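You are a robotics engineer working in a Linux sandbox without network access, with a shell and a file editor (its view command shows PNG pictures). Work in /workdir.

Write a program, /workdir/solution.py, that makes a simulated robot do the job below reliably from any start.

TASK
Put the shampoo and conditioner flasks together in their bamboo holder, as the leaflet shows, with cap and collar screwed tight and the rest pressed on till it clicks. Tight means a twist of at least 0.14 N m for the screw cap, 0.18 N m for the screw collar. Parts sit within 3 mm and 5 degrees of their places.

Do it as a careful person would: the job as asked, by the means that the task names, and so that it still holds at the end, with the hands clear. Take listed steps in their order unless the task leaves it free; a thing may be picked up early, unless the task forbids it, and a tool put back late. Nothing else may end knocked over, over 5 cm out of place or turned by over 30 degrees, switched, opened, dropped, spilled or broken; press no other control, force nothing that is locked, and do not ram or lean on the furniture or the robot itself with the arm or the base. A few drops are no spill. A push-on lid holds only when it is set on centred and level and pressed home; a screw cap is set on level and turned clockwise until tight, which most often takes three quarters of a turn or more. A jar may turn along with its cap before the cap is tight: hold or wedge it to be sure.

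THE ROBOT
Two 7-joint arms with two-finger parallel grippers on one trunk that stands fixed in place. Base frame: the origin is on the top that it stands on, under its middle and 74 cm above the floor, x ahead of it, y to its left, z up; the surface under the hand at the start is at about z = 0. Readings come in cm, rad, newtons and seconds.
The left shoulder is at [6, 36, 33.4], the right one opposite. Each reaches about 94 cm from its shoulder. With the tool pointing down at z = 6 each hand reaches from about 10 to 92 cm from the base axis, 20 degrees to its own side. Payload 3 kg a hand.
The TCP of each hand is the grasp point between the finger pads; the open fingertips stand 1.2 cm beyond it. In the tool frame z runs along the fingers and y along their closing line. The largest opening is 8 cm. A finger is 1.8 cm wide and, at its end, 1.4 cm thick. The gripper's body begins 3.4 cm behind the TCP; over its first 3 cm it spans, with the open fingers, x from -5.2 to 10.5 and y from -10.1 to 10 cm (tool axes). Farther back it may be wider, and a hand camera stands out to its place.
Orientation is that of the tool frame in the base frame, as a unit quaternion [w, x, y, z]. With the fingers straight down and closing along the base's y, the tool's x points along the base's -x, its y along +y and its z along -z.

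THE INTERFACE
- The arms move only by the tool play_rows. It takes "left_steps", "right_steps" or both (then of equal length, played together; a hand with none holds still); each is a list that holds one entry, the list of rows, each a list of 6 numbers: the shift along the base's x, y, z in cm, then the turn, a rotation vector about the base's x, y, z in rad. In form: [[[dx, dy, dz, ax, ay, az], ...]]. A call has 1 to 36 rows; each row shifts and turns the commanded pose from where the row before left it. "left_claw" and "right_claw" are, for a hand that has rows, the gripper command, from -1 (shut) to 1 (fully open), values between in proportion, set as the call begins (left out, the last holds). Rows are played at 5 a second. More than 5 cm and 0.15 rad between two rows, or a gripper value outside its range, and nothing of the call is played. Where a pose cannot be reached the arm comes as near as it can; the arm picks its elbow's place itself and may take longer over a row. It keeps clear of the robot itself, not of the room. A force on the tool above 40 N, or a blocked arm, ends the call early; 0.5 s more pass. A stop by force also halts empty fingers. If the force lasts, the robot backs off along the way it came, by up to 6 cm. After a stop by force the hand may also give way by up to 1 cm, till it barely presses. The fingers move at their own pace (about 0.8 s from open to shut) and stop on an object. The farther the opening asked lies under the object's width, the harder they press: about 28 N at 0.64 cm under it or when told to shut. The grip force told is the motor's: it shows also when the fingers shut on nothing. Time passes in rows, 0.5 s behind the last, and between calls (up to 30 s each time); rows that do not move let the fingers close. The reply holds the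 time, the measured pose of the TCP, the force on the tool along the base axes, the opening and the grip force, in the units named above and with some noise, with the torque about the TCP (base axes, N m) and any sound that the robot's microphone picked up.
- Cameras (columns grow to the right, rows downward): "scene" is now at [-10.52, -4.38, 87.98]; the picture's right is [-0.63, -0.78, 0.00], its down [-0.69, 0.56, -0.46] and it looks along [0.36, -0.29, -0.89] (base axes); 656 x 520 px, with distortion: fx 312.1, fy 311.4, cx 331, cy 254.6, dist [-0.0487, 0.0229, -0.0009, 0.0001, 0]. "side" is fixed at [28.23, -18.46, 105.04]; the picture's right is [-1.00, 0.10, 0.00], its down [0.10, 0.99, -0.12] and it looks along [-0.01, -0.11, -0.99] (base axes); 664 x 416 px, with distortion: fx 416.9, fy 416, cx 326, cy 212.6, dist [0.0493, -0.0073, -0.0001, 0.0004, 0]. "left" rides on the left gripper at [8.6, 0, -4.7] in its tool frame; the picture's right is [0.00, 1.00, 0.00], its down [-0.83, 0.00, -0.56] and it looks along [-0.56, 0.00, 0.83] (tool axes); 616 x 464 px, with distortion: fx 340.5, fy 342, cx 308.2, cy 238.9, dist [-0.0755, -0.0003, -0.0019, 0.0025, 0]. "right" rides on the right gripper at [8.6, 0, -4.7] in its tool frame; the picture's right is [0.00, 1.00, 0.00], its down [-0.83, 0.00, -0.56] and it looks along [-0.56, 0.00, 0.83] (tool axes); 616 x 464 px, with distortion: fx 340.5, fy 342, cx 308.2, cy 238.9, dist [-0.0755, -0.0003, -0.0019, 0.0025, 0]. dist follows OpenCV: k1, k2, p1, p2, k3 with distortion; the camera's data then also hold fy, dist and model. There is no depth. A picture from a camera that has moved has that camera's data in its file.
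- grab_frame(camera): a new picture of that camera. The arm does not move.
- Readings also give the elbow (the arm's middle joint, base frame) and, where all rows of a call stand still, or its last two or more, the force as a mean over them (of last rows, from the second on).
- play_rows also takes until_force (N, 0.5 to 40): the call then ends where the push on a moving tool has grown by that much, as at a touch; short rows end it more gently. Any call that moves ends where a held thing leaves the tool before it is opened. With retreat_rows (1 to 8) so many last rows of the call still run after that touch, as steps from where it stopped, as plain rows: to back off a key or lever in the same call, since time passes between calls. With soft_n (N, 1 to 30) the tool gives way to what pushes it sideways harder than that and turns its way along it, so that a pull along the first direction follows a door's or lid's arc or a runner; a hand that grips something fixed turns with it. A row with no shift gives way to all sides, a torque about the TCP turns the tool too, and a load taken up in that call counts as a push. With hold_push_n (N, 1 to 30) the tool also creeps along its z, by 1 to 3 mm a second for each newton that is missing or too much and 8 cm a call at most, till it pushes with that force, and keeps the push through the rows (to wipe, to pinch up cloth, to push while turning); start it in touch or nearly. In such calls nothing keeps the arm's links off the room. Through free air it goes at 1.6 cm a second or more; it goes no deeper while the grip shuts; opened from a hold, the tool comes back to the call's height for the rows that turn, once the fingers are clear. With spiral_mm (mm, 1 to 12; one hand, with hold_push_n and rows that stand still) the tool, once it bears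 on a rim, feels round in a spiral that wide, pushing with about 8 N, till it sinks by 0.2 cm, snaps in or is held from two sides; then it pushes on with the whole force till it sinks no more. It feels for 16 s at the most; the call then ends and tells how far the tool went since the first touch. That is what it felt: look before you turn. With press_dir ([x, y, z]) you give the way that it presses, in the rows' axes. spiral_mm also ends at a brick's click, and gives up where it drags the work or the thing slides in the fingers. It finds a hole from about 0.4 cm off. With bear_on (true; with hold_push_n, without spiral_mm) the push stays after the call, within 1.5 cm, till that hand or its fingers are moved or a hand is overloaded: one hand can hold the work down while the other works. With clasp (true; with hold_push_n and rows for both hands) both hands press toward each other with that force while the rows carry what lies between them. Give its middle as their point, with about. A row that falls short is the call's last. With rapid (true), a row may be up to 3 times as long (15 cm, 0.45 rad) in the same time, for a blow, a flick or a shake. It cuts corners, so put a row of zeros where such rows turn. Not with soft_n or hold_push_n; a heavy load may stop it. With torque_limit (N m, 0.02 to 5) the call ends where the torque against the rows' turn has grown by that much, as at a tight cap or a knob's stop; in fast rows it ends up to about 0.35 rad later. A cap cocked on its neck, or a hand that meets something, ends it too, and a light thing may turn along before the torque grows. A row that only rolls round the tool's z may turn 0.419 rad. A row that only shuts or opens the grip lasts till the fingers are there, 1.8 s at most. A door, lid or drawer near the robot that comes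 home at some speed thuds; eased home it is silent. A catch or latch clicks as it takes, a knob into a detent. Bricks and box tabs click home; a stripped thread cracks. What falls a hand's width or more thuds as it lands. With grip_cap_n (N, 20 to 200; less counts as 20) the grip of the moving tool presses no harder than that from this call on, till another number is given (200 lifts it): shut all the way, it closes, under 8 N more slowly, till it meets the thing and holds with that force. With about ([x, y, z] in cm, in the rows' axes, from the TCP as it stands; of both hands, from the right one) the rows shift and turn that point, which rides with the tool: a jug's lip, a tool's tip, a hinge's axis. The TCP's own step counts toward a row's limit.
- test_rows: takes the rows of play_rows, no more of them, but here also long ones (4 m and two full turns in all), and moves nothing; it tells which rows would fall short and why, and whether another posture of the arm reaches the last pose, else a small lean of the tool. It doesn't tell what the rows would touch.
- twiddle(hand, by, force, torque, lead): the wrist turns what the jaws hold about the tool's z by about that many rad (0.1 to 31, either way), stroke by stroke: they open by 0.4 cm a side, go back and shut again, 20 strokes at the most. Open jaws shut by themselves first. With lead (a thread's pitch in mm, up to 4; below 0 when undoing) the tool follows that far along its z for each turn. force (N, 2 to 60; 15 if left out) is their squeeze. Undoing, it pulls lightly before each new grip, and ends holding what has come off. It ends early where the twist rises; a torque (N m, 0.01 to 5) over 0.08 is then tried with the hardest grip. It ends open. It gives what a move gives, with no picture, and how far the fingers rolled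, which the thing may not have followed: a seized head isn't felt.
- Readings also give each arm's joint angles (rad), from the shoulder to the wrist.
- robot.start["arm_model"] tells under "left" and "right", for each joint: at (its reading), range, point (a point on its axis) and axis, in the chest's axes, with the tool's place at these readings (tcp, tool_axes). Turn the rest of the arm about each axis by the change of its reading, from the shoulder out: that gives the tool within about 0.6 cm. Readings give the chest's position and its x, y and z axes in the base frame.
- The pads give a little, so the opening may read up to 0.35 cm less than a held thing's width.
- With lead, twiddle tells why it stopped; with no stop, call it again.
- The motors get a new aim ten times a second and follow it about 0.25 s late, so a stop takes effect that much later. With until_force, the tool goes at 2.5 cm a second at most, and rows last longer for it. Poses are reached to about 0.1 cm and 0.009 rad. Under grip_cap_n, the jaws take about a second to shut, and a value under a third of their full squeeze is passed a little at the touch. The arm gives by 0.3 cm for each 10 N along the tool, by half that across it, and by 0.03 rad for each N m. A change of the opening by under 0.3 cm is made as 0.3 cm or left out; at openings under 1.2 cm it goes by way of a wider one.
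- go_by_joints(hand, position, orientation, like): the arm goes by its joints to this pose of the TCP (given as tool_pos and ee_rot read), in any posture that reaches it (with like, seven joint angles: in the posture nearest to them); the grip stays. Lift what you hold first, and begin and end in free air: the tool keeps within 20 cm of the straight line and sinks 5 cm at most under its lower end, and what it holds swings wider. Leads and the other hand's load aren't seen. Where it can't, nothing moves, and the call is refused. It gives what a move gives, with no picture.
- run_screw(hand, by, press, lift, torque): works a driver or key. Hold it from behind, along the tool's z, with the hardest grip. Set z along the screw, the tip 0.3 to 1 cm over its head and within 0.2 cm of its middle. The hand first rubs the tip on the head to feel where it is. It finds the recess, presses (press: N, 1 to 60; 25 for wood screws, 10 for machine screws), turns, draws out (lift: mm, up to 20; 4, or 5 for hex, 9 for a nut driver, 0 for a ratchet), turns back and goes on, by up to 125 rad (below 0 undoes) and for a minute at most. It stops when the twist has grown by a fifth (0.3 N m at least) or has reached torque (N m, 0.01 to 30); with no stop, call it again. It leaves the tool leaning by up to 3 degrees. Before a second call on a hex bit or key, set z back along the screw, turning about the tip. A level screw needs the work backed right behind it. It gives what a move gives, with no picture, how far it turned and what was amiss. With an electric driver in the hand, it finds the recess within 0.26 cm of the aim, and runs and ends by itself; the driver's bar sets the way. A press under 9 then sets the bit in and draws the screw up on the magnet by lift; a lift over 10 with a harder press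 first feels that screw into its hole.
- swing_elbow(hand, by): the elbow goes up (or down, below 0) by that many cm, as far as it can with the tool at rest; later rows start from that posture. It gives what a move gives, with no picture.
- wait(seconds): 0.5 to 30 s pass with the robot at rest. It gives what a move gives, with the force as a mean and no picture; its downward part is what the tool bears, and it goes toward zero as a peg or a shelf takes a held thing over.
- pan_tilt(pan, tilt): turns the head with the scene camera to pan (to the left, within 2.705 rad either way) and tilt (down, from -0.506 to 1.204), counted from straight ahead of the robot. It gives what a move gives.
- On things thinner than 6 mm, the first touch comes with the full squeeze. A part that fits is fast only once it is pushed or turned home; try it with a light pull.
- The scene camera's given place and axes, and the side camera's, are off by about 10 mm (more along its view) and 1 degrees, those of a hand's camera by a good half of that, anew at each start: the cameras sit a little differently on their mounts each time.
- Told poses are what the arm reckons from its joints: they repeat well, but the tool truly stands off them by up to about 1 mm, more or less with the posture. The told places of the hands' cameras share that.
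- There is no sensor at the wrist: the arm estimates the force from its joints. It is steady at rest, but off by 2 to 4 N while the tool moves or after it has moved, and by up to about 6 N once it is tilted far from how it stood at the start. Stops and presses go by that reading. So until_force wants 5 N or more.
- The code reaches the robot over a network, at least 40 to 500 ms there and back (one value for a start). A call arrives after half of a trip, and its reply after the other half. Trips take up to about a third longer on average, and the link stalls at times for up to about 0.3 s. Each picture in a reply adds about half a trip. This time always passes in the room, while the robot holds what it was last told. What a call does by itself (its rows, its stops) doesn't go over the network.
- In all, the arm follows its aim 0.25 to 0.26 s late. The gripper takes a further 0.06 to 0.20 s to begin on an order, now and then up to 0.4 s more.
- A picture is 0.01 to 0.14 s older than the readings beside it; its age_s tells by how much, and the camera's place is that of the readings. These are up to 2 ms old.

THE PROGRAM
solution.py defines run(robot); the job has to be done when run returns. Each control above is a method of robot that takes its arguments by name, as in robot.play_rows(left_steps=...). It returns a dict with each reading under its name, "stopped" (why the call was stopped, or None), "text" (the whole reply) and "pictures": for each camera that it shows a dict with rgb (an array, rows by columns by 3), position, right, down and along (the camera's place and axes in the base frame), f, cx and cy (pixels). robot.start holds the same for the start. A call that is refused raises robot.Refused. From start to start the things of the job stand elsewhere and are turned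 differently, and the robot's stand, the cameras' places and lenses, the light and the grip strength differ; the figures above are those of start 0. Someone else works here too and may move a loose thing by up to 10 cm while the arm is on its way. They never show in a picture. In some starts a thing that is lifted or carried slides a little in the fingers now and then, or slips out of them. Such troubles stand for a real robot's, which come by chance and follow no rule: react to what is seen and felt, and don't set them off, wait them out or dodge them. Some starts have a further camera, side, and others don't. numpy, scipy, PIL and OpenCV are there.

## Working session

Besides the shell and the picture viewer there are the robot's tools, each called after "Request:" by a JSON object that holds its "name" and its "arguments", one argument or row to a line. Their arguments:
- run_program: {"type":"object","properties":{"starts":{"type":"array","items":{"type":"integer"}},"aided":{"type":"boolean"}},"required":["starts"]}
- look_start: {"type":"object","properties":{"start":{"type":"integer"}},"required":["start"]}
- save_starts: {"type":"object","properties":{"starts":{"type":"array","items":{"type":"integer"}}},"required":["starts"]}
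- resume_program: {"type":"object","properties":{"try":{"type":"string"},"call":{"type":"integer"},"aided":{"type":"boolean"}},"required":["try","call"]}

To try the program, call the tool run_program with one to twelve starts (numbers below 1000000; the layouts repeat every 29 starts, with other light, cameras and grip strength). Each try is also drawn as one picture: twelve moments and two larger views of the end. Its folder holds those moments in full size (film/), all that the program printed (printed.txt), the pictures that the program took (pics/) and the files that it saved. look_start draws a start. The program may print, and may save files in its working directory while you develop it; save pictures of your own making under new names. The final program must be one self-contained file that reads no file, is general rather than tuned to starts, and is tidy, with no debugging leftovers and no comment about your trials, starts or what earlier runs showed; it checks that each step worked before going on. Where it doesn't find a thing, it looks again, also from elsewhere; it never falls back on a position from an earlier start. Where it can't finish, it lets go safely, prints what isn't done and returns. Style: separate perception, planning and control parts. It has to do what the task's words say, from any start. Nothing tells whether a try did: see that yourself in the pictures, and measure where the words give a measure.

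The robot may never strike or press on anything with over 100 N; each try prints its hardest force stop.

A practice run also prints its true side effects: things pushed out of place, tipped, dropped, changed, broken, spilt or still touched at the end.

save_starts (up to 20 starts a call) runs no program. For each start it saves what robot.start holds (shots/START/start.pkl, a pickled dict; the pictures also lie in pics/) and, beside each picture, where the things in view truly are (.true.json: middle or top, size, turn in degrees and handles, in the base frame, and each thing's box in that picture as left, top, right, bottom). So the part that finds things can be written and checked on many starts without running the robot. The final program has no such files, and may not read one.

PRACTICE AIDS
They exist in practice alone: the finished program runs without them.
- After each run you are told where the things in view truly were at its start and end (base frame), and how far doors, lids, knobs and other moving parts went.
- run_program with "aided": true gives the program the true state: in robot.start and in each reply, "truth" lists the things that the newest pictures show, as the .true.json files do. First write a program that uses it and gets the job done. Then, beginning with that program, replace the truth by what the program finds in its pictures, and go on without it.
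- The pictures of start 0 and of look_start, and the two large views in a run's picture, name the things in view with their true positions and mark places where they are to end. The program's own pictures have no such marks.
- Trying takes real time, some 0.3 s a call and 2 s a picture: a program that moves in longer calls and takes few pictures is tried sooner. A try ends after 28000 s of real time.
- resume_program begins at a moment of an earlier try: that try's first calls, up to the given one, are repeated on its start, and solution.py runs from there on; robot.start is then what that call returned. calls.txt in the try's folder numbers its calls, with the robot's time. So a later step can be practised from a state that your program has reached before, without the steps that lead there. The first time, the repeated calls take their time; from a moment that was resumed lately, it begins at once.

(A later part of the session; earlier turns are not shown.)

```bash
cd /workdir/dev; cat k_plan.py
```

```text
# --------------------------------------------------------------------------
# Planning: grasps, views, and which hand takes a part where
# --------------------------------------------------------------------------

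APPROACH = 9.0      # a part is looked at from this far before it is grasped
HOVER = 3.0         # gap under a held part while its place is looked at
LIFT = 5.0
UNKNOWN_HEIGHT = 16.0   # nothing but the leaflet stands taller on the table
OUT_OF_REACH = 100.0
END_GRIP = 9.0      # cost of gripping an oval by its ends, between which it tends to twist
HOLDER_SHIFTS = (4.0, 7.0)
READY = {"wall": np.array([1.0, -0.6, 0, 2.2, 0, 1.45, -0.8]), "room": np.array([-0.2, -0.4, 0, 2.1, 0, 1.4, -0.8])}
PARKED = {"wall": np.array([0.9, -0.75, 0, 1.6, 0, 2.2, -0.8]), "room": np.array([-2.0, -0.3, 0, 2.1, 0, 1.4, -0.8])}

Grasp = namedtuple("Grasp", "tool span opening cost")       # tool: its pose in the part's frame
Reach = namedtuple("Reach", "cost tool posture")            # posture: where the straight way to the tool pose begins
Landing = namedtuple("Landing", "cost tool pose")           # the tool as a part touches down, and the part as it settles
Transfer = namedtuple("Transfer", "cost name hand grasp pick spot")     # spot: a stop on the table, or None

HOLDER_GRASPS = [      # by the web between the pockets, or by an end wall
    Grasp(pose([x, 0.45, 3.4], yawed(heading) @ turn([0, lean, 0]) @ tool_down(0)), span, span + 1.1, abs(x) / 5 + abs(lean))
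    for x, span in ((0, 4.6), (9.4, 2.4), (-9.4, 2.4)) for heading in (PI / 2, -PI / 2) for lean in (0, 0.25, -0.25)]


def cheapest(options):
    return min(filter(None, options), key=lambda option: option.cost, default=None)


def solids_of(name, T):
    if name == HOLDER:
        return [Solid(T @ pose([0, 0, HOLDER_SIZE[2] / 2]), HOLDER_SIZE / 2)]
    if name == LEAFLET:
        width, height = LEAFLET_SIZE
        return [Solid(T @ LEAFLET_SHEET @ pose([0, 7, height / 2]), (width / 2 + 1, 7.6, height / 2 + 1))]
    shape = SHAPES[name]
    z, a, b = shape.rings[:, :3].T
    shoulder = shape.height if shape.round else z[a > b].max()
    solids = [Solid(T @ pose([0, 0, shoulder / 2]), (a.max(), b.max(), shoulder / 2), 0.9 * b.max())]
    if shoulder < shape.height:
        solids.append(Solid(T @ pose([0, 0, shape.height / 2]), (a[-1], a[-1], shape.height / 2), a[-1]))
    return solids


def load_spheres(name, held):
    shape = SHAPES[name]
    half = np.array([shape.length / 2, shape.width / 2, 0])
    spheres = spheres_in(-half, half + [0, 0, shape.height], min(shape.width, shape.height) / 2)
    return np.c_[apply(held, spheres[:, :3]), spheres[:, 3] * 1.25]


def lifted(tool):
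    """Where the tool goes with a part that it has taken: up, and partly back the way it came."""
    return shifted(tool, LIFT * unit(UP - tool[:3, 2]))


def grasp_at(name, tool, span, cost):
    """The grasp at a tool pose, drawn back till the palm clears the part; a list of one, or none."""
    for back in (0, 0.4, 0.8):
        centres = placed_spheres(backed(tool, back), HAND_SPHERES)
        if min((solid.distance(centres) - HAND_SPHERES[:, 3]).min() for solid in solids_of(name, np.eye(4))) > 0.25:
            return [Grasp(backed(tool, back), span, min(WIDEST, span + 1.5), cost + back)]
    return []


def fitting_grasps(step):
    """Grasps with which a part can be put on its seat: from above, and slanted for an oval one."""
    shape, found = SHAPES[step.name], []
    if shape.round:
        return grasp_at(step.name, pose([0, 0, step.grip], tool_down(0)), shape.width, 0)
    for across, span in ((0, shape.width), (PI / 2, shape.length)):
        for pitch in np.radians([0, 20, -20, 35, -35, 48, -48, 65, -65, 88]):
            tool = pose([0, 0, step.grip], yawed(across) @ turn([0, pitch, 0]) @ tool_down(0))
            cost = (0.5 + 0.5 * abs(pitch) if pitch else 0) + (END_GRIP if across else 0)
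            found += grasp_at(step.name, tool, span, cost)
    return sorted(found, key=lambda grasp: grasp.cost)


def table_grasps(name, rest, fine):
    """Grasps for moving a part about on the table; fine adds awkward ones for a part that is hemmed in."""
    shape, found, resting = SHAPES[name], [], rest.pose
    if 0 < rest.tilt < PI:
        axis = middle_of(name, resting)[2]
        holds = [(PI / 2 + half, shape.length, share * shape.height, max(1.6, axis + 0.6), 0.5 + 4 * abs(share))
                 for half in (0, PI) for share in (0, 0.18, -0.18)]
        holds += [(half, shape.height, 0, axis + 1.3, 2.5) for half in (0, PI) if not shape.round]
    else:
        spans = [(0, shape.width, 0)] + ([] if shape.round else [(PI / 2, shape.length, END_GRIP / 3)])
        depths = [(1.8, 0.5)] + ([(0.7, 2.5), (0, 3.5)] if fine and shape.round else [])
        holds = [(heading, span, 0, max(1.7, shape.height - depth - (0 if shape.round else shape.height / 12)), cost + extra)
                 for heading, span, extra in spans for depth, cost in depths]
    leans = np.radians(np.arange(-72, 73, 6) if fine else [0, 15, -15, 27, -27, 42, -42, 48])
    skews = (0, 0.14, -0.14, 0.28, -0.28) if fine and not shape.round else (0,)
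    for heading, span, offset, height, cost in holds:
        for skew in skews:
            chord = span / math.cos(skew) + 1.8 * abs(math.tan(skew))
            for lean in leans if chord < WIDEST - 0.35 else []:
                aside = offset + min(0.6, 1.5 * abs(lean)) * np.sign(lean)
                tool = pose(rotation=yawed(heading + skew)) @ pose([aside, 0, height], turn([0, lean, 0]) @ tool_down(0))
                found += grasp_at(name, inverse(resting) @ tool, chord, cost + 0.7 * abs(lean) + 8 * abs(skew))
    return sorted(found, key=lambda grasp: grasp.cost)


def landings(name, grasp):
    """The ways to set a held part down at the origin. It may touch down askew, so long as it then falls into a rest."""
    shape, spheres, best = SHAPES[name], tool_spheres(grasp.opening), {}
    leans = np.radians(np.arange(-48, 89))
    for lean, R in zip(leans, turn(np.outer(leans, [0, 1, 0])) @ tool_down(0) @ grasp.tool[:3, :3].T):
        part = shape.grounded(R)
        rest = shape.rest_for(part)
        side = unit(R[2, :2]) if shape.round else np.array([0, math.copysign(1, R[2, 1])])
        up = R @ np.r_[math.sin(rest.tilt) * side, math.cos(rest.tilt)]
        fall = math.acos(min(1, up[2]))
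        share = fall / max(0.1, rest.most - rest.tilt if tilt_of(part) > rest.tilt else rest.tilt - rest.least)
        cost, kind = 12 * share ** 2 + 2 * fall + max(0, lean - 0.85) * 5, (rest.tilt, lean > 0.85)
        if share < (0.85 if shape.round else 0.4) and (kind not in best or cost < best[kind].cost):
            tool = part @ grasp.tool
            if Space.gap(placed_spheres(tool, spheres), spheres[:, 3], [], FINGER_SPHERES) > 0.4:
                best[kind] = Landing(cost, tool, shape.grounded(turn(fall * unit(np.cross(up, UP))) @ R))
    return list(best.values())


def touch_down(name, grasp, tool, spot):
    """The tool's and the part's pose of a planned landing, made good for how the part is really held."""
    for landing in sorted(landings(name, grasp), key=lambda landing: landing.cost):
        if abs(tilt_of(landing.pose) - tilt_of(spot)) < 0.1 and abs(math.asin(landing.tool[2, 0]) - math.asin(tool[2, 0])) < 0.2:
            place = pose(middle_of(name, spot) * [1, 1, 0], yawed(math.atan2(-tool[0, 1], tool[1, 1])))
            return place @ landing.tool, place @ landing.pose
    return tool, spot


class Planner:
    """Chooses among hands, grasps and postures, with the idle arm parked."""

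    def __init__(self, world):
        self.world, self.shunned = world, {hand: [] for hand in HANDS}
        leaflet = world.poses[LEAFLET]
        back = leaflet[:3, 1]
        feet = {hand: foot_of(hand) for hand in HANDS}
        inner = max(HANDS, key=lambda hand: feet[hand] @ back)
        self.sides = {inner: "wall", other_hand(inner): "room"}
        behind, beside = leaflet[:3, 3] + 13 * back, feet[inner] + 25 * back
        along = unit(behind - beside)
        normal = unit(back - (back @ along) * along)
        self.wall = Solid(pose(behind + 50 * normal, np.c_[along, normal, UP]), (300, 50, 300))
        self.anchors = [foot[:2] for foot in feet.values()] + list(apply(leaflet, [(-21, -9, 0), (21, -9, 0)])[:, :2])

    def parked(self, hand, work=None):
        """An idle arm's posture; it turns its back on work that comes near its foot, and leans away."""
        x, y = (np.inf, 0) if work is None else (work - foot_of(hand))[:2]
        if self.sides[hand] == "wall" or math.hypot(x, y) > 27:
            return PARKED[self.sides[hand]]
        away = math.atan2(y if hand == "right" else -y, x) - PI
        return np.array([min((-2.7, -2.1, -1.5), key=lambda q: abs(q - away)), 0.5, 0, 1.5, 0, 1.2, -0.8])

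    def ready(self, hand):
        return READY[self.sides[hand]]

    def solids(self, without=()):
        things = [solid for name, T in self.world.poses.items() if name not in without for solid in solids_of(name, T)]
        return things + [self.wall]

    def unknown_solids(self):
        """Where things may stand that have not been found yet."""
        heights = [SHAPES[name].height if name in SHAPES else HOLDER_SIZE[2] for name in self.world.missing() if name != LEAFLET]
        return [Solid(pose([50, 0, 0]), (50, 90, min(UNKNOWN_HEIGHT, max(heights) + 1)))] if heights else []

    def space(self, hand, without=(), work=None):
        return Space(hand, self.solids(without), self.parked(other_hand(hand), work))

    def reach(self, space, choices, tool, ways, near=None, bound=np.inf):
        """The easiest of some tool poses. ways(T) gives the poses that straight moves lead from or to."""
        best, choices = None, np.array([T for T in choices if abs(T[2, 1]) < 0.25 and T[2, 2] < 0.1])
        for T in choices[space.tool_gap(choices, tool) > 0.35] if len(choices) else []:
            ends = ways(T)
            swept = np.array([T] + [stepped(T, pose_gap(T, end) * share) for end in ends for share in (.2, .45, .7, 1)])
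            gap = space.tool_gap(swept, tool).min()
            if gap < 0.35:
                continue
            for cost, joints in best_postures(space, T, 2, near):
                cost += 0.8 * max(0, 2 - gap)
                if cost >= bound:
                    break
                paths = [follow(space.hand, joints, end) for end in ends]
                if any(path is None or space.arm_gap(path).min() < 0.3 for path in paths):
                    continue
                posture = paths[0][-1]
                cost += 4 * max(0, 1 - joint_room(np.vstack(paths)).min() / 0.15) + self.dislike(space.hand, posture)
                if cost < bound and follow(space.hand, posture, T) is not None:
                    best, bound = Reach(cost, T, posture), cost
        return best

    def dislike(self, hand, posture):
        """Extra cost of a posture for being like ones that have led to trouble."""
        return sum(6 * math.exp(-np.sum((posture - bad) ** 2) / 0.5) for bad in self.shunned[hand])

    def pick(self, hand, name, grasp, T, bound=np.inf):
        choices = [T @ like @ grasp.tool for like in likenesses(SHAPES[name])]
        return self.reach(self.space(hand, [name], T[:3, 3]), choices, tool_spheres(grasp.opening),
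                          lambda tool: [backed(tool, APPROACH), lifted(tool)], bound=bound)

    def place(self, hand, step, grasp):
        seat, rise = self.world.seat(step), self.world.free_height(step) + HOVER
        choices = [seat @ like @ grasp.tool for like in likenesses(SHAPES[step.name])]

        def ways(tool):
            strokes = [tool @ pose(rotation=yawed(a)) for a in (-1.3, 1.3)] if step.fixing == "screw" else []
            return [shifted(tool, rise * UP), backed(tool, APPROACH)] + strokes

        without = [step.name] + ([] if step.base == HOLDER else self.world.stack(step))
        return self.reach(self.space(hand, without, seat[:3, 3]), choices, tool_spheres(grasp.opening), ways)

    def press(self, hand, step, near=None):
        """The pose in which the shut fingertips touch the top of a seated part."""
        top = self.world.seat(step) @ pose([0, 0, SHAPES[step.name].height + FINGER_REACH])
        choices = [top @ pose(rotation=tool_down(a)) for a in np.arange(12) * PI / 6]
        return self.reach(self.space(hand, self.world.stack(step) + [step.name], top[:3, 3]), choices, tool_spheres(0),
                          lambda tool: [backed(tool, APPROACH)], near)

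    def direct(self, step, T, active, places):
        """The best way to bring a part from pose T straight to its seat. places keeps what is worked out."""
        best = None
        for hand in sorted(HANDS, key=lambda hand: hand != active):
            for index, grasp in enumerate(fitting_grasps(step)):
                cost = grasp.cost + (0 if hand == active else 1.2)
                bound = np.inf if best is None else best.cost
                if cost >= bound or places.get((hand, index), True) is None:
                    continue
                pick = self.pick(hand, step.name, grasp, T, bound - cost)
                if pick is None:
                    continue
                if (hand, index) not in places:
                    places[hand, index] = self.place(hand, step, grasp)
                if places[hand, index] is not None and cost + pick.cost + places[hand, index].cost < bound:
                    best = Transfer(cost + pick.cost + places[hand, index].cost, step.name, hand, grasp, pick, None)
        return best

    def on_table(self, points):
        """Whether points lie among places where things have been seen to stand."""
        hull = cv2.convexHull(np.array(self.anchors + self.world.table_marks, np.float32))
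        return np.array([cv2.pointPolygonTest(hull, (float(x), float(y)), False) > 0 for x, y in points[:, :2]])

    def free_spots(self, name):
        """Bare places on the table that are easy for both hands, the best first."""
        points = np.array([(x, y, 4.0) for x in range(10, 70, 2) for y in range(-60, 61, 2)])
        points = points[self.on_table(points)]
        solids = self.solids([name]) + CAMERA_MAST + ARM_FEET
        room = np.min([solid.distance(points - lower * UP) for solid in solids for lower in (0, 3)], 0)
        room -= max(SHAPES[name].length, SHAPES[name].height) / 2
        cost = np.maximum(0, 8 - room)
        for hand in HANDS:
            away = np.linalg.norm((points - foot_of(hand))[:, :2], axis=1)
            cost += 0.4 * np.maximum(0, np.abs(away - 50) - 12)
        spots = []
        for i in np.argsort(cost):
            if room[i] > 2 and all(np.linalg.norm(points[i, :2] - spot[:2]) > 7 for spot in spots):
                spots.append(points[i] * [1, 1, 0])
        return spots[:4]

    def table_picks(self, step, active, enough=12, drawback=lambda grasp: 0):
        """Ways to pick a part up, the best first: (cost, hand, grasp, reach). drawback adds to a grasp's cost."""
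        name, T, picks = step.name, self.world.poses[step.name], []
        for fine in (False, True):
            grasps = table_grasps(name, SHAPES[name].rest_for(T), fine) + ([] if fine else fitting_grasps(step))
            for cost, grasp in sorted(((grasp.cost + drawback(grasp), grasp) for grasp in grasps), key=lambda entry: entry[0]):
                for hand in HANDS:
                    pick = self.pick(hand, name, grasp, T) if len(picks) < enough and cost < OUT_OF_REACH else None
                    if pick is not None:
                        picks.append((cost + pick.cost + (0 if hand == active else 1.2), hand, grasp, pick))
            if picks:
                break
            enough = min(enough, 4)
        return sorted(picks, key=lambda entry: entry[0])

    def ways_down(self, hand, name, grasp, landing, points):
        """The ways to land a held part at some points, the easiest first: (reach, pose of the part)."""
        space, spheres, found = self.space(hand, [name]), tool_spheres(grasp.opening), []
        distinct = 12 if abs(landing.pose[2, 2]) < 0.99 else 1 if SHAPES[name].round else 6
        for point in points:
            for first in range(distinct):
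                choices = [pose(point, yawed(k * PI / 6)) @ landing.tool for k in range(first, 12, distinct)]
                reach = self.reach(space, choices, spheres, lambda tool: [shifted(tool, 4 * UP), backed(tool, APPROACH)])
                if reach is not None:
                    found.append((reach, reach.tool @ inverse(landing.tool) @ landing.pose))
        return sorted(found, key=lambda way: way[0].cost)

    def put_down(self, hand, name, grasp, spot=None):
        """The reach for setting a held part down, and its pose then: as like the given one as can be."""
        def unlikeness(way):
            return 0 if spot is None else np.linalg.norm(pose_gap(spot, nearest_likeness(SHAPES[name], way[1], spot))[3:])

        tilt = 0 if spot is None else tilt_of(spot)
        options = sorted(landings(name, grasp), key=lambda landing: landing.cost + 10 * abs(tilt_of(landing.pose) - tilt))
        for points in ([] if spot is None else [middle_of(name, spot) * [1, 1, 0]], self.free_spots(name)):
            for landing in options:
                ways = self.ways_down(hand, name, grasp, landing, points)
                if ways:
                    return min(ways, key=lambda way: way[0].cost + 20 * unlikeness(way))
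        raise Failure(f"there is no place to put the {name} down")

    def relay(self, step, active, places=None):
        """The best way to move a part to a bare spot; given places, to a pose nearer to being fitted."""
        name, shape, now = step.name, SHAPES[step.name], tilt_of(self.world.poses[step.name])
        points, onward, best = self.free_spots(name), {}, None

        def fits(landing):
            return tilt_of(landing.pose) < (0.1 if shape.round else 2)

        def worth(landing):
            tilt = tilt_of(landing.pose)
            if places is None or fits(landing):
                return landing.cost if tilt < now + 0.2 else np.inf
            return landing.cost + 10 + 5 * tilt if tilt < now - 0.2 else np.inf

        def drawback(grasp):
            return min(map(worth, landings(name, grasp)), default=np.inf)

        for tried, (cost, hand, grasp, pick) in enumerate(self.table_picks(step, active, 16, drawback)):
            if best is not None and tried > 4:
                break
            for landing in landings(name, grasp):
                ways = self.ways_down(hand, name, grasp, landing, points) if worth(landing) < np.inf else []
                for rank, (down, spot) in enumerate(ways):
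                    total = cost - drawback(grasp) + worth(landing) + down.cost
                    if best is not None and (rank > 2 or total + 1 > best.cost):
                        break
                    if places is not None and fits(landing):
                        key = (hand, *spot[:3, 2:].round(1).ravel(), shape.round or round(heading_of(spot) % PI, 1))
                        if key not in onward:
                            onward[key] = self.direct(step, spot, hand, places)
                        total += onward[key].cost if onward[key] else 30 if now > 2 else np.inf
                    if total < (np.inf if best is None else best.cost):
                        best = Transfer(total, name, hand, grasp, pick, spot)
        return best

    def make_way(self, step, active):
        """A move that brings a hemmed-in part into the open, or else a loose neighbour that is in the way."""
        relay, trial, tried = self.relay(step, active), self.after(()), []
        if relay is not None:
            return relay
        middle = middle_of(step.name, self.world.poses[step.name])
        loose = [other for other in self.world.loose() if other != step]
        for other in sorted(loose, key=lambda other: np.linalg.norm(self.world.poses[other.name][:3, 3] - middle))[:4]:
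            del trial.world.poses[other.name]
            tried.append(other)
            if trial.table_picks(step, active, 1):
                return next(filter(None, (self.relay(blocker, active) for blocker in tried[::-1])), None)
        return None

    def transfer(self, step, active):
        """How to get a part on its way: straight to its seat if that is easy, else by way of the table."""
        places = {}
        options = [self.direct(step, self.world.poses[step.name], active, places)]
        if options[0] is None or options[0].cost > 6:
            relay = self.relay(step, active, places)
            options.append(relay and relay._replace(cost=relay.cost + 1))
        best = cheapest(options)
        if best is None and any(self.place(hand, step, grasp) for hand in HANDS for grasp in fitting_grasps(step)):
            return self.make_way(step, active)
        return best

    def after(self, steps):
        """A planner for the state in which these steps are done."""
        planner = copy.deepcopy(self)
        for step in steps:
            planner.world.fix(step)
        return planner

    def early_move(self, active):
        """A move that is needed before the flasks go in, lest a seat or a part be out of reach later; or None."""
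        if self.seats_cost() >= OUT_OF_REACH:
            return self.holder_shift(active)
        for index, step in enumerate(STEPS):
            if step.name in self.world.poses and not self.after(STEPS[:index]).table_picks(step, active, 1):
                move = self.make_way(step, active) or self.holder_shift(active, step)
                if move is not None:
                    return move
        return None

    def seats_cost(self):
        """How awkward the round parts' seats are to reach."""
        planner, total = self.after(()), 0
        for step in STEPS:
            if SHAPES[step.name].round:
                reaches = [planner.place(hand, step, fitting_grasps(step)[0]) for hand in HANDS]
                total += min((reach.cost for reach in reaches if reach), default=OUT_OF_REACH)
            planner.world.fix(step)
        return total

    def holder_shift(self, active, hemmed=None):
        """The least shift of the empty holder that leaves the seats and a hemmed-in part in reach, or what clears its way."""
        holder, options = self.world.poses[HOLDER], []
        outline = apply(holder, spheres_in(HOLDER_SIZE * [-0.5, -0.5, 0], HOLDER_SIZE * [0.5, 0.5, 1], 1.0)[:, :3])

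        def bars(solids, shift):
            gaps = np.array([[solid.distance(outline + share * shift).min() for share in (0, 0.5, 1)] for solid in solids])
            return (gaps[:, 1:] < np.minimum(gaps[:, :1], 1.8)).any()

        for distance in HOLDER_SHIFTS:
            for heading in np.arange(12) * PI / 6:
                shift, trial = distance * yawed(heading)[:, 0], self.after(())
                trial.world.put(HOLDER, shifted(holder, shift))
                if bars(solids_of(LEAFLET, self.world.poses[LEAFLET]) + CAMERA_MAST + ARM_FEET, shift) or (
                        hemmed and not trial.table_picks(hemmed, None, 1)):
                    continue
                blockers = [step for step in self.world.loose() if bars(solids_of(step.name, self.world.poses[step.name]), shift)]
                options.append((trial.seats_cost() + 10 * len(blockers), shift, blockers))
            for cost, shift, blockers in sorted(options, key=lambda option: option[0]):
                move = cost < OUT_OF_REACH and (self.relay(blockers[0], active) if blockers else self.holder_pick(shift))
                if move:
                    return move
        return None

    def holder_pick(self, shift):
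        holder, options = self.world.poses[HOLDER], []
        for hand in HANDS:
            for grasp in HOLDER_GRASPS:
                pick = self.reach(
                    self.space(hand, [HOLDER], holder[:3, 3]), [holder @ grasp.tool], tool_spheres(grasp.opening),
                    lambda tool: [backed(tool, APPROACH), shifted(tool, shift), backed(shifted(tool, shift), APPROACH)])
                options.append(pick and Transfer(pick.cost + grasp.cost, HOLDER, hand, grasp, pick, shifted(holder, shift)))
        return cheapest(options)

    def view(self, hand, target, distance, tool, used, near):
        """A posture whose camera looks at a point, from another side than the used tool poses did."""
        things = self.solids(self.world.lost) + CAMERA_MAST + ARM_FEET
        space, best = Space(hand, self.solids() + self.unknown_solids(), self.parked(other_hand(hand))), None
        for pitch in (0.0, 0.3, 0.55, -0.25):
            for heading in np.arange(12) * PI / 6:
                R = yawed(heading) @ turn([0, pitch, 0]) @ tool_down(0)
                T = pose(target - R @ (CAMERA_PLACE + distance * CAMERA_SIGHT), R)
                sight = np.linspace(apply(T, CAMERA_PLACE), target, 12)[:-2]
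                if space.tool_gap(T[None], tool)[0] < 2.5:
                    continue
                hidden = min(solid.distance(sight).min() for solid in things) < 0.5
                sameness = sum(max(0, T[:3, 1] @ other[:3, 1] + 0.6) ** 2 for other in used[-4:])
                for cost, joints in best_postures(space, T, 1, near):
                    cost += 1.5 * sameness + 0.5 * abs(pitch) + 6 * hidden + self.dislike(hand, joints)
                    if best is None or cost < best.cost:
                        best = Reach(cost, T, joints)
        return best

    def search_spot(self, name, seen):
        """The next point to look at for a missing thing, and from how far. seen lists (point, view) of earlier looks."""
        known = self.world.poses.get(name, self.world.poses.get(HOLDER))
        middle = np.array([30.0, 0, 0]) if known is None else known[:3, 3] * [1, 1, 0]
        points = np.array([(x, y, 1.0) for x in range(-2, 76, 3) for y in range(-69, 70, 3)])
        points = points[np.min([solid.distance(points) for solid in self.solids(self.world.lost) + ARM_FEET], 0) > 0.5]
        chance = np.exp(-np.linalg.norm(points - middle, axis=1) / (12 if name in self.world.lost else 25))
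        for point, view in seen:
            chance *= np.where(np.linalg.norm(points - point, axis=1) < 8, 0.5, 1)
            if view is not None:
                chance *= 1 - 0.95 * view.coverage(points)
        gain = (np.linalg.norm(points[:, None] - points, axis=-1) < 14) @ chance
        return points[gain.argmax()], 36 if len(seen) < 8 else 28
```

```bash
cd /workdir/dev; cat k_arm.py k_coll.py k_arms.py
```

```text
# --------------------------------------------------------------------------
# Planning: arm kinematics. The left arm is the mirror image of the right one.
# --------------------------------------------------------------------------

LINKS = [(0, 33.4, 0), (0, 0, -PI / 2), (0, 31.6, PI / 2), (8.25, 0, PI / 2),
         (-8.25, 38.4, -PI / 2), (0, 0, PI / 2), (8.8, 0, PI / 2)]   # a, d, alpha
JOINT_SIGN = np.array([1, 1, 1, -1, 1, -1, 1.0])
JOINT_ZERO = np.array([0, 0, 0, 0, 0, PI, PI / 4])
JOINT_LOW = np.array([-2.862, -1.728, -2.862, 0.105, -2.862, -0.576, -3.648])
JOINT_HIGH = np.array([2.862, 1.728, 2.862, 2.95, 2.862, 3.124, 2.077])
ARM_BASE = pose([6, -36, 0])
WRIST_TO_TCP = pose([0, 0, 20.71], yawed(3 * PI / 4))
MIRROR = np.diag([1.0, -1, 1, 1])


def link_step(index, angle):
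    a, d, alpha = LINKS[index]
    ca, sa, c, s = math.cos(alpha), math.sin(alpha), np.cos(angle), np.sin(angle)
    T = np.zeros(np.shape(angle) + (4, 4))
    T[..., 0, 0], T[..., 0, 1], T[..., 0, 3] = c, -s, a
    T[..., 1, 0], T[..., 1, 1], T[..., 1, 2], T[..., 1, 3] = s * ca, c * ca, -sa, -sa * d
    T[..., 2, 0], T[..., 2, 1], T[..., 2, 2], T[..., 2, 3] = s * sa, c * sa, ca, ca * d
    T[..., 3, 3] = 1
    return T


def link_frames(hand, joints):
    """Frames (n, 9, 4, 4) of the base, the seven links and the tool for n postures."""
    angles = np.atleast_2d(joints) * JOINT_SIGN + JOINT_ZERO
    frames = [np.broadcast_to(ARM_BASE, (len(angles), 4, 4))]
    for i in range(7):
        frames.append(frames[-1] @ link_step(i, angles[:, i]))
    frames.append(frames[-1] @ WRIST_TO_TCP)
    frames = np.stack(frames, 1)
    if hand == "left":
        frames = MIRROR @ frames
        frames[:, 8] = frames[:, 8] @ MIRROR
    return frames


def tool_at(hand, joints):
    return link_frames(hand, joints)[0, 8]


def foot_of(hand):
    return (MIRROR @ ARM_BASE if hand == "left" else ARM_BASE)[:3, 3]


def joint_room(joints):
    return np.minimum(joints - JOINT_LOW, JOINT_HIGH - joints).min(-1)


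def postures(hand, T, step=0.06):
    """Postures (n, 7) that put the tool at T, sampled along the arm's spare freedom."""
    if hand == "left":
        T = MIRROR @ T @ MIRROR
    q7 = np.tile(np.arange(-2.84, 2.85, step), 2)
    branch = np.repeat([1.0, -1.0], len(q7) // 2)
    F6 = inverse(ARM_BASE) @ T @ inverse(WRIST_TO_TCP) @ np.linalg.inv(link_step(6, q7))
    R6 = F6[:, :3, :3]
    v = np.einsum("nji,nj->ni", R6, [0, 0, LINKS[0][1]] - F6[:, :3, 3])
    upper, fore, offset = LINKS[2][1], LINKS[4][1], LINKS[3][0]
    l1, l2 = math.hypot(upper, offset), math.hypot(fore, offset)
    with np.errstate(invalid="ignore", divide="ignore"):
        inner = np.arccos((l1 ** 2 + l2 ** 2 - (v ** 2).sum(1)) / (2 * l1 * l2))
        q4 = inner - PI - math.atan2(offset, upper) - math.atan2(offset, fore)
        sx = offset - offset * np.cos(q4) - upper * np.sin(q4)
        sz = -fore + offset * np.sin(q4) - upper * np.cos(q4)
        q6 = np.arctan2(v[:, 0], v[:, 1]) + branch * np.arccos(sz / np.hypot(v[:, 0], v[:, 1]))
        q6 = (q6 + 1) % (2 * PI) - 1
        q5 = np.arctan2(v[:, 2] / sx, (v[:, 0] * np.cos(q6) - v[:, 1] * np.sin(q6)) / sx)
    ok = np.isfinite(q5)
    q4, q5, q6, q7 = q4[ok], q5[ok], q6[ok], q7[ok]
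    R3 = R6[ok] @ (link_step(3, q4) @ link_step(4, q5) @ link_step(5, q6))[:, :3, :3].transpose(0, 2, 1)
    found = []
    for s in (1, -1):
        found.append(np.c_[np.arctan2(s * R3[:, 1, 2], s * R3[:, 0, 2]), s * np.arccos(np.clip(R3[:, 2, 2], -1, 1)),
                           np.arctan2(s * R3[:, 2, 1], -s * R3[:, 2, 0]), q4, q5, q6, q7])
    joints = (np.vstack(found) - JOINT_ZERO) * JOINT_SIGN
    return joints[joint_room(joints) > 0]


def follow(hand, joints, target, spacing=2.0):
    """Postures along the tool's straight way to target, or None where the joints give out."""
    start = tool_at(hand, joints)
    gap = pose_gap(start, target)
    count = max(1, math.ceil(max(np.linalg.norm(gap[:3]) / spacing, np.linalg.norm(gap[3:]) / 0.12)))
    sign = JOINT_SIGN * (-1 if hand == "left" else 1)
    weight = np.r_[np.full(3, 0.03), np.ones(3)]
    way, q = [], np.array(joints, float)
    for k in range(1, count + 1):
        goal = stepped(start, gap * k / count)
        for _ in range(8):
            frames = link_frames(hand, q)[0]
            error = pose_gap(frames[8], goal) * weight
            if np.abs(error).max() < 2e-3:
                break
            axes = frames[1:8, :3, 2] * sign[:, None]
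            J = np.c_[np.cross(axes, frames[8, :3, 3] - frames[1:8, :3, 3]), axes].T * weight[:, None]
            room = np.minimum(q - JOINT_LOW, JOINT_HIGH - q)
            ease = np.clip(room / 0.25, 0.05, 1) ** 2
            q = q + ease * (J.T @ np.linalg.solve((J * ease) @ J.T + 1e-4 * np.eye(6), error))
        else:
            return None
        if joint_room(q) < 0.02:
            return None
        way.append(q)
    return np.array(way)


# --------------------------------------------------------------------------
# Planning: free space. The robot is a set of spheres, things are rounded boxes.
# --------------------------------------------------------------------------

ARM_SPHERES = np.array([   # link, x, y, z, radius
    (1, 0, 0, -18, 5.9), (1, 0, 0, -14, 5.9), (1, 0, -1, -9.5, 6), (1, 0, -3, -4, 6.3),
    (1, 0, -7.5, 0, 6), (2, 0, 0, 2, 6), (2, 0, 0, 7.5, 6), (2, 0, -6, 3, 6), (2, 0, -12, 0, 6), (2, 0, -17, 0, 6),
    (3, 0, 0, -10, 6), (3, 0, 0, -6, 5), (3, 8, 6, 0, 5.5), (3, 8, 2, 0, 5.5),
    (4, 0, 0, 2, 5.5), (4, 0, 0, 6, 5.5), (4, -8, 6, 0, 5.5), (4, -8, 9.5, 0, 6),
    (5, 0, 0, -22, 6), (5, 0, 5, -18, 5), (5, 0, 8, -14, 3.3), (5, 0, 9, -9, 3.5), (5, 0, 9.5, -5, 3.7),
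    (5, 0, 7.5, 0, 5.8), (5, 0, 4.5, 0, 5.5), (6, 0, 0, 0, 5), (6, 8.5, -1, 0, 5), (6, 8, 3.5, 0, 5.2),
    (7, 0, 0, 7, 4.8), (7, 3, 3, 8, 3), (7, 5, 5, 8.5, 2.6)], float)
SPHERE_LINK = ARM_SPHERES[:, 0].astype(int)
TRUNK = SPHERE_LINK <= 2
FOREARM = SPHERE_LINK >= 5
FINGER_REACH = 1.2      # fingertips beyond the TCP
PALM_DEPTH = 3.4        # gripper body behind the TCP
WIDEST = 8.0
FINGER_SPHERES = 16
CAMERA_PLACE = np.array([8.6, 0, -4.7])
CAMERA_SIGHT = unit([-0.562, 0, 0.827])
CAMERA_AXES = np.c_[[0, 1, 0], np.cross(CAMERA_SIGHT, [0, 1, 0]), CAMERA_SIGHT]


def spheres_in(low, high, radius):
    """Spheres (n, 4) that fill a box."""
    axes = []
    for a, b in zip(low, high):
        count = math.ceil((b - a - 2 * radius) / (1.3 * radius) - 1e-6) + 1
        axes.append(np.linspace(a + radius, b - radius, count) if count > 1 else [(a + b) / 2])
    centres = np.stack(np.meshgrid(*axes, indexing="ij"), -1).reshape(-1, 3)
    return np.c_[centres, np.full(len(centres), radius)]


HAND_SPHERES = np.vstack([
    spheres_in((-2.1, -10.3, -6.0), (2.1, 10.3, -PALM_DEPTH), 1.3),
    spheres_in((-3.1, -10.4, -11.0), (3.1, 10.4, -4.8), 3.1),
    spheres_in((-5.4, -2.1, -7.9), (-3.0, 2.1, -3.6), 1.2),
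    [(9.2, 0, -5.6, 1.9), (6.6, 0, -7.2, 1.3), (4.4, 0, -8.6, 1.3)]])


def tool_spheres(opening, load=None):
    """Spheres of the gripper, and of what it carries, in the tool frame."""
    half = opening / 2
    fingers = [(x, side * (half + y), z, r) for side in (-1, 1) for x in (-0.3, 0.3)
               for y, z, r in ((0.7, 0.5, 0.7), (0.8, -0.5, 0.8), (1.4, -1.6, 0.8), (1.8, -2.8, 0.9))]
    return np.vstack([fingers, HAND_SPHERES] + ([] if load is None else [load]))


def placed_spheres(frames, spheres):
    return spheres[:, :3] @ frames[..., :3, :3].swapaxes(-1, -2) + frames[..., None, :3, 3]


def arm_spheres(frames):
    local = np.c_[ARM_SPHERES[:, 1:4], np.ones(len(ARM_SPHERES))]
    return np.einsum("nsij,sj->nsi", frames[:, SPHERE_LINK, :3, :], local)


class Solid:
    """A box whose edges along its z are rounded."""

    def __init__(self, T, half, corner=0.0):
        self.T, self.corner = T, corner
        self.half = np.array(half, float) - [corner, corner, 0]

    def distance(self, points):
        d = np.abs((points - self.T[:3, 3]) @ self.T[:3, :3]) - self.half
        x, y, z = d[..., 0], d[..., 1], d[..., 2]
        flat = np.hypot(np.maximum(x, 0), np.maximum(y, 0)) + np.minimum(np.maximum(x, y), 0) - self.corner
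        return np.hypot(np.maximum(flat, 0), np.maximum(z, 0)) + np.minimum(np.maximum(flat, z), 0)


CAMERA_MAST = [Solid(pose([0, 0, 4]), (5, 5, 4.5), 5), Solid(pose([-1.7, 0, 9.85]), (8.7, 2.8, 1), 0.6),
               Solid(pose([-7, 0, 46], turn([0, -0.16, 0])), (3, 2.7, 37), 1),
               Solid(pose([-10, 0, 86]), (11, 11, 9), 11)]
ARM_FEET = [Solid(pose([x, y, half[2]]), half, corner) for y in (-36, 36) for x, half, corner in (
    (6, (9.85, 9.85, 8), 9.85), (-0.8, (8.7, 9.6, 0.9), 2), (-0.8, (8, 9, 5.5), 3))]


class Space:
    """What one hand has to keep clear of: the table, things, the mast and the other arm."""

    def __init__(self, hand, solids, other_joints=None):
        self.hand, self.solids, self.other = hand, solids + CAMERA_MAST + ARM_FEET, None
        if other_joints is not None:
            frames = link_frames(other_hand(hand), other_joints)
            tool = np.array([(0, y, -6, 6.0) for y in (-6, 0, 6)] + [(7, 0, -5, 4.5), (0, 0, 0, 6)])
            self.other = np.vstack([np.c_[arm_spheres(frames)[0], ARM_SPHERES[:, 4]],
                                    np.c_[placed_spheres(frames[0, 8], tool), tool[:, 3]]])

    @staticmethod
    def gap(centres, radii, solids, fingers=0):
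        """Clearance of sets of spheres; the first few, the fingers, may come close to the table."""
        heights = centres[..., 2] - radii
        heights[..., :fingers] += np.where(heights[..., :fingers] > 0.2, 2.0, 0.0)
        gap = heights.min(-1)
        low, high = centres.reshape(-1, 3).min(0), centres.reshape(-1, 3).max(0)
        for solid in solids:
            if solid.distance((low + high) / 2) < np.linalg.norm(high - low) / 2 + radii.max() + 5:
                gap = np.minimum(gap, (solid.distance(centres) - radii).min(-1))
        return gap

    def tool_gap(self, poses, tool):
        """Clearance of the tool alone at each pose."""
        return self.gap(placed_spheres(poses, tool), tool[:, 3], self.solids, FINGER_SPHERES)

    def arm_gap(self, joints):
        """Clearance of the arm's links in each posture, less a margin for their coarse model."""
        frames = link_frames(self.hand, joints)
        centres, radii = arm_spheres(frames), ARM_SPHERES[:, 4]
        gap = self.gap(centres[:, ~TRUNK], radii[~TRUNK], self.solids) - 0.7
        tool = np.array([(0, y, -7, 3.5) for y in (-7, -3.5, 0, 3.5, 7)] + [(9.2, 0, -5.6, 1.9), (0, 0, -1, 3)])
        outer = np.concatenate([centres[:, FOREARM], placed_spheres(frames[:, 8], tool)], 1)
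        outer_radii = np.r_[radii[FOREARM], tool[:, 3]]
        apart = np.linalg.norm(outer[:, :, None] - centres[:, None, TRUNK], axis=-1)
        gap = np.minimum(gap, (apart - outer_radii[:, None] - radii[TRUNK]).min((1, 2)) - 1.0)
        if self.other is not None:
            moving = np.concatenate([centres[:, ~TRUNK], outer[:, -len(tool):]], 1)
            apart = np.linalg.norm(moving[:, :, None] - self.other[:, :3], axis=-1)
            moving_radii = np.r_[radii[~TRUNK], tool[:, 3]]
            gap = np.minimum(gap, (apart - moving_radii[:, None] - self.other[:, 3]).min((1, 2)) - 1.3)
        return gap

    def full_gap(self, joints, tool):
        return np.minimum(self.arm_gap(joints), self.tool_gap(link_frames(self.hand, joints)[:, 8], tool))


def other_hand(hand):
    return "right" if hand == "left" else "left"


EASY_POSTURE = np.array([0.2, 0.0, 0.0, 2.1, 0.0, 1.1, -0.785])
POSTURE_WEIGHT = np.array([0.1, 0.15, 0.45, 0.05, 0.25, 0.05, 0.03])


def posture_cost(joints):
    """How awkward postures are: far from the easy one, or near a joint's end."""
    room = np.minimum(joints - JOINT_LOW, JOINT_HIGH - joints)
    return ((joints - EASY_POSTURE) ** 2) @ POSTURE_WEIGHT + (np.maximum(0, 1 - room / 0.45) ** 2).sum(-1) * 3


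def best_postures(space, T, count=1, near=None):
    """The easiest clear postures for a tool pose, with their costs."""
    joints = postures(space.hand, T)
    joints = joints[joint_room(joints) > 0.09]
    cost = posture_cost(joints)
    if near is not None:
        cost = cost + 0.15 * ((joints - near) ** 2).sum(-1)
    order = np.argsort(cost)
    for batch in (order[:48:2], order[48::4]):
        if len(batch):
            gap = space.arm_gap(joints[batch])
            total = cost[batch] + np.maximum(0, 3 - gap) * 0.3
            ranked = [(total[i], joints[batch[i]]) for i in np.argsort(total) if gap[i] > 0.3]
            if ranked:
                return ranked[:count]
    return []


def plan_route(space, start, goal, tool):
    """Postures that lead from start to goal by straight moves of the joints, well clear of things; or None."""
    wide, fair, narrow = (Router(space, start, goal, tool, margin) for margin in (2.5, 1.5, 0.7))
    return wide.hop() or fair.hop() or wide.search(120) or fair.search(120) or narrow.hop() or narrow.search(400)


class Router:
    """Finds ways between two postures that keep a margin; less is let pass near the ends."""

    def __init__(self, space, start, goal, tool, margin):
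        self.space, self.ends, self.tool, self.margin = space, np.array([start, goal]), tool, margin
        self.end_gap = np.minimum(space.full_gap(self.ends, tool) - 0.25, margin)
        self.end_place = link_frames(space.hand, self.ends)[:, 8, :3, 3]

    def blocked(self, way):
        places = link_frames(self.space.hand, way)[:, 8, :3, 3]
        away = np.linalg.norm(places[:, None] - self.end_place, axis=-1)
        needed = np.minimum((self.end_gap + self.margin * away / 20).min(1), self.margin)
        return self.space.full_gap(way, self.tool) < needed

    def advance(self, a, b):
        """The posture up to which the straight way from a to b is clear: b itself, one short of it, or None."""
        way = np.linspace(a, b, max(3, int(np.abs(a - b).max() / 0.035)))
        for first in range(0, len(way), 16):
            blocked = self.blocked(way[first:first + 16])
            if blocked.any():
                last = first + blocked.argmax() - 3
                return way[last] if last > 2 else None
        return b

    def hop(self):
        """The straight way, or one over things: up from the start and down to the goal."""
        start, goal = self.ends
        if self.advance(start, goal) is goal:
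            return [goal]
        tools = [tool_at(self.space.hand, end) for end in self.ends]
        for height in np.arange(min(self.end_place[:, 2]) + 4, max(self.end_place[:, 2]) + 22, 4):
            rises = [follow(self.space.hand, end, shifted(T, max(0, height - T[2, 3]) * UP), 4)
                     for end, T in zip(self.ends, tools)]
            if all(rise is not None for rise in rises):
                way = [start, rises[0][-1], rises[1][-1], goal]
                if all(self.advance(a, b) is b for a, b in zip(way, way[1:])):
                    return self.shortened(way)
        return None

    def search(self, effort):
        """Grows a tree of postures from either end till they meet."""
        start, goal = self.ends
        random, trees = np.random.default_rng(effort), [[(start, None)], [(goal, None)]]
        for attempt in range(effort):
            share = random.uniform(0, 0.6)
            aim = (1 - share) * self.ends[attempt % 2] + share * self.ends[1 - attempt % 2]
            aim = aim + random.normal(0, 0.1 + attempt / 300, 7)
            aim[[1, 3]] -= random.uniform(0, 0.5, 2)
            aim, tips = np.clip(aim, JOINT_LOW + 0.15, JOINT_HIGH - 0.15), {}
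            for side in (attempt % 2, 1 - attempt % 2):
                parent = min(trees[side], key=lambda node: np.linalg.norm(node[0] - aim))
                reached = self.advance(parent[0], aim)
                if reached is None:
                    break
                tips[side] = (reached, parent)
                trees[side].append(tips[side])
                if len(tips) == 2 and reached is aim:
                    return self.shortened(self.branch(tips[0])[::-1] + self.branch(tips[1])[1:])
                aim = reached
        return None

    def branch(self, node):
        return [] if node is None else [node[0]] + self.branch(node[1])

    def shortened(self, way):
        kept = [0]
        while kept[-1] < len(way) - 1:
            kept.append(next(k for k in range(len(way) - 1, kept[-1], -1)
                             if k == kept[-1] + 1 or self.advance(way[kept[-1]], way[k]) is way[k]))
        return [way[k] for k in kept[1:]]


# --------------------------------------------------------------------------
# Control: single moves of the arms
# --------------------------------------------------------------------------

EMPTY = 0.4     # an opening under this holds nothing


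class Setback(Exception):
    """Something did not go as planned; the step is worth another try."""


class Blocked(Setback):
    """An arm did not get where it was sent."""


class Failure(Exception):
    """The job cannot be finished."""


def rows_between(A, B, stride):
    gap = pose_gap(A, B)
    count = max(1, math.ceil(max(np.linalg.norm(gap[:3]) / stride, np.linalg.norm(gap[3:]) / 0.14)))
    return [gap / count] * count


class Arms:
    def __init__(self, robot):
        self.robot, self.state, self.clicks = robot, robot.start, 0

    def call(self, control, **arguments):
        reply = getattr(self.robot, control)(**arguments)
        if "left_tool_pos" in reply:
            self.state = reply
        self.clicks += len(re.findall(r"heard:.*(?:snap|click)", reply.get("text", "")))
        return reply

    def joints(self, hand):
        return np.array(self.state[hand + "_joint angles"], float)

    def tool(self, hand):
        w, x, y, z = self.state[hand + "_ee_rot"]
        return pose(self.state[hand + "_tool_pos"], Rotation.from_quat([x, y, z, w]).as_matrix())

    def opening(self, hand):
        return self.state[hand + "_opening"]

    def picture(self, camera):
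        return self.call("grab_frame", camera=camera)["pictures"][camera]

    def play(self, hand, rows, **options):
        """Plays rows; tells why they were stopped, or None."""
        return self.call("play_rows", **{hand + "_steps": [np.array(rows, float).tolist()]}, **options)["stopped"]

    def line(self, hand, target, stride=3.0, rest=0, **options):
        """Moves the tool straight to a pose; tells why it was stopped, or None."""
        rows = rows_between(self.tool(hand), target, stride) + [np.zeros(6)] * rest
        for first in range(0, len(rows), 36):
            stopped = self.play(hand, rows[first:first + 36], **options)
            if stopped:
                return stopped
        return None

    def move(self, hand, target, stride=3.0, **options):
        """A straight move through free air that has to arrive."""
        stopped = self.line(hand, target, stride, **options)
        gap = pose_gap(self.tool(hand), target)
        if np.linalg.norm(gap[:3]) > 0.6 or np.linalg.norm(gap[3:]) > 0.06:
            raise Blocked(f"the {hand} hand fell short ({stopped})")

    def align(self, hand, target):
        """A straight move, corrected until the tool stands exactly at the pose."""
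        self.move(hand, target, 1.5, rest=1)
        for _ in range(2):
            gap = pose_gap(self.tool(hand), target)
            if np.linalg.norm(gap[:2]) > 0.035 or np.linalg.norm(gap[3:]) > 0.008:
                self.play(hand, [gap, np.zeros(6)])

    def grip(self, hand, opening):
        self.play(hand, [np.zeros(6)], **{hand + "_claw": min(opening, WIDEST) / 4 - 1})

    def push_down(self, hand, force, rows=5, **options):
        self.play(hand, np.zeros((rows, 6)), hold_push_n=force, press_dir=[0, 0, -1], **options)

    def swing(self, hand, joints, splits=3):
        """Goes to a posture by the joints, in shorter legs if the robot finds no way in one."""
        T = tool_at(hand, joints)
        x, y, z, w = Rotation.from_matrix(T[:3, :3]).as_quat().tolist()
        try:
            stopped = self.call("go_by_joints", hand=hand, position=T[:3, 3].tolist(), orientation=[w, x, y, z],
                                like=joints.tolist())["stopped"]
        except self.robot.Refused as refusal:
            if not splits:
                raise Blocked(f"the {hand} arm has no way ({refusal})") from None
            self.swing(hand, (self.joints(hand) + joints) / 2, splits - 1)
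            self.swing(hand, joints, splits - 1)
            return
        if stopped:
            raise Blocked(f"the {hand} arm was stopped ({stopped})")

    def glide(self, hand, joints):
        """Goes to a posture as swing does, but slowly, for carrying things."""
        way = np.linspace(self.joints(hand), joints, 101)
        tools = link_frames(hand, way)[:, 8]
        effort = np.linalg.norm(np.diff(tools[:, :3, 3], axis=0), axis=1) / 1.8 + np.abs(way[1] - way[0]).max() / 0.15
        marks = np.searchsorted(np.cumsum(effort), np.arange(1, effort.sum()))
        marks = [*(marks + 1), 100]
        for first in range(0, len(marks), 10):
            leg = marks[first:first + 10]
            poses = [self.tool(hand), *tools[leg]]
            stopped = self.play(hand, [row for a, b in zip(poses, poses[1:]) for row in rows_between(a, b, 4)][:36])
            if stopped and self.opening(hand) < EMPTY:
                return
            if stopped or np.abs(self.joints(hand) - way[leg[-1]]).max() > (0.15 if leg[-1] == 100 else 0.35):
                self.swing(hand, way[leg[-1]])

    def raise_both(self, height):
        rows = [[[0, 0, height / 4, 0, 0, 0]] * 4]
        self.call("play_rows", left_steps=rows, right_steps=rows)
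```

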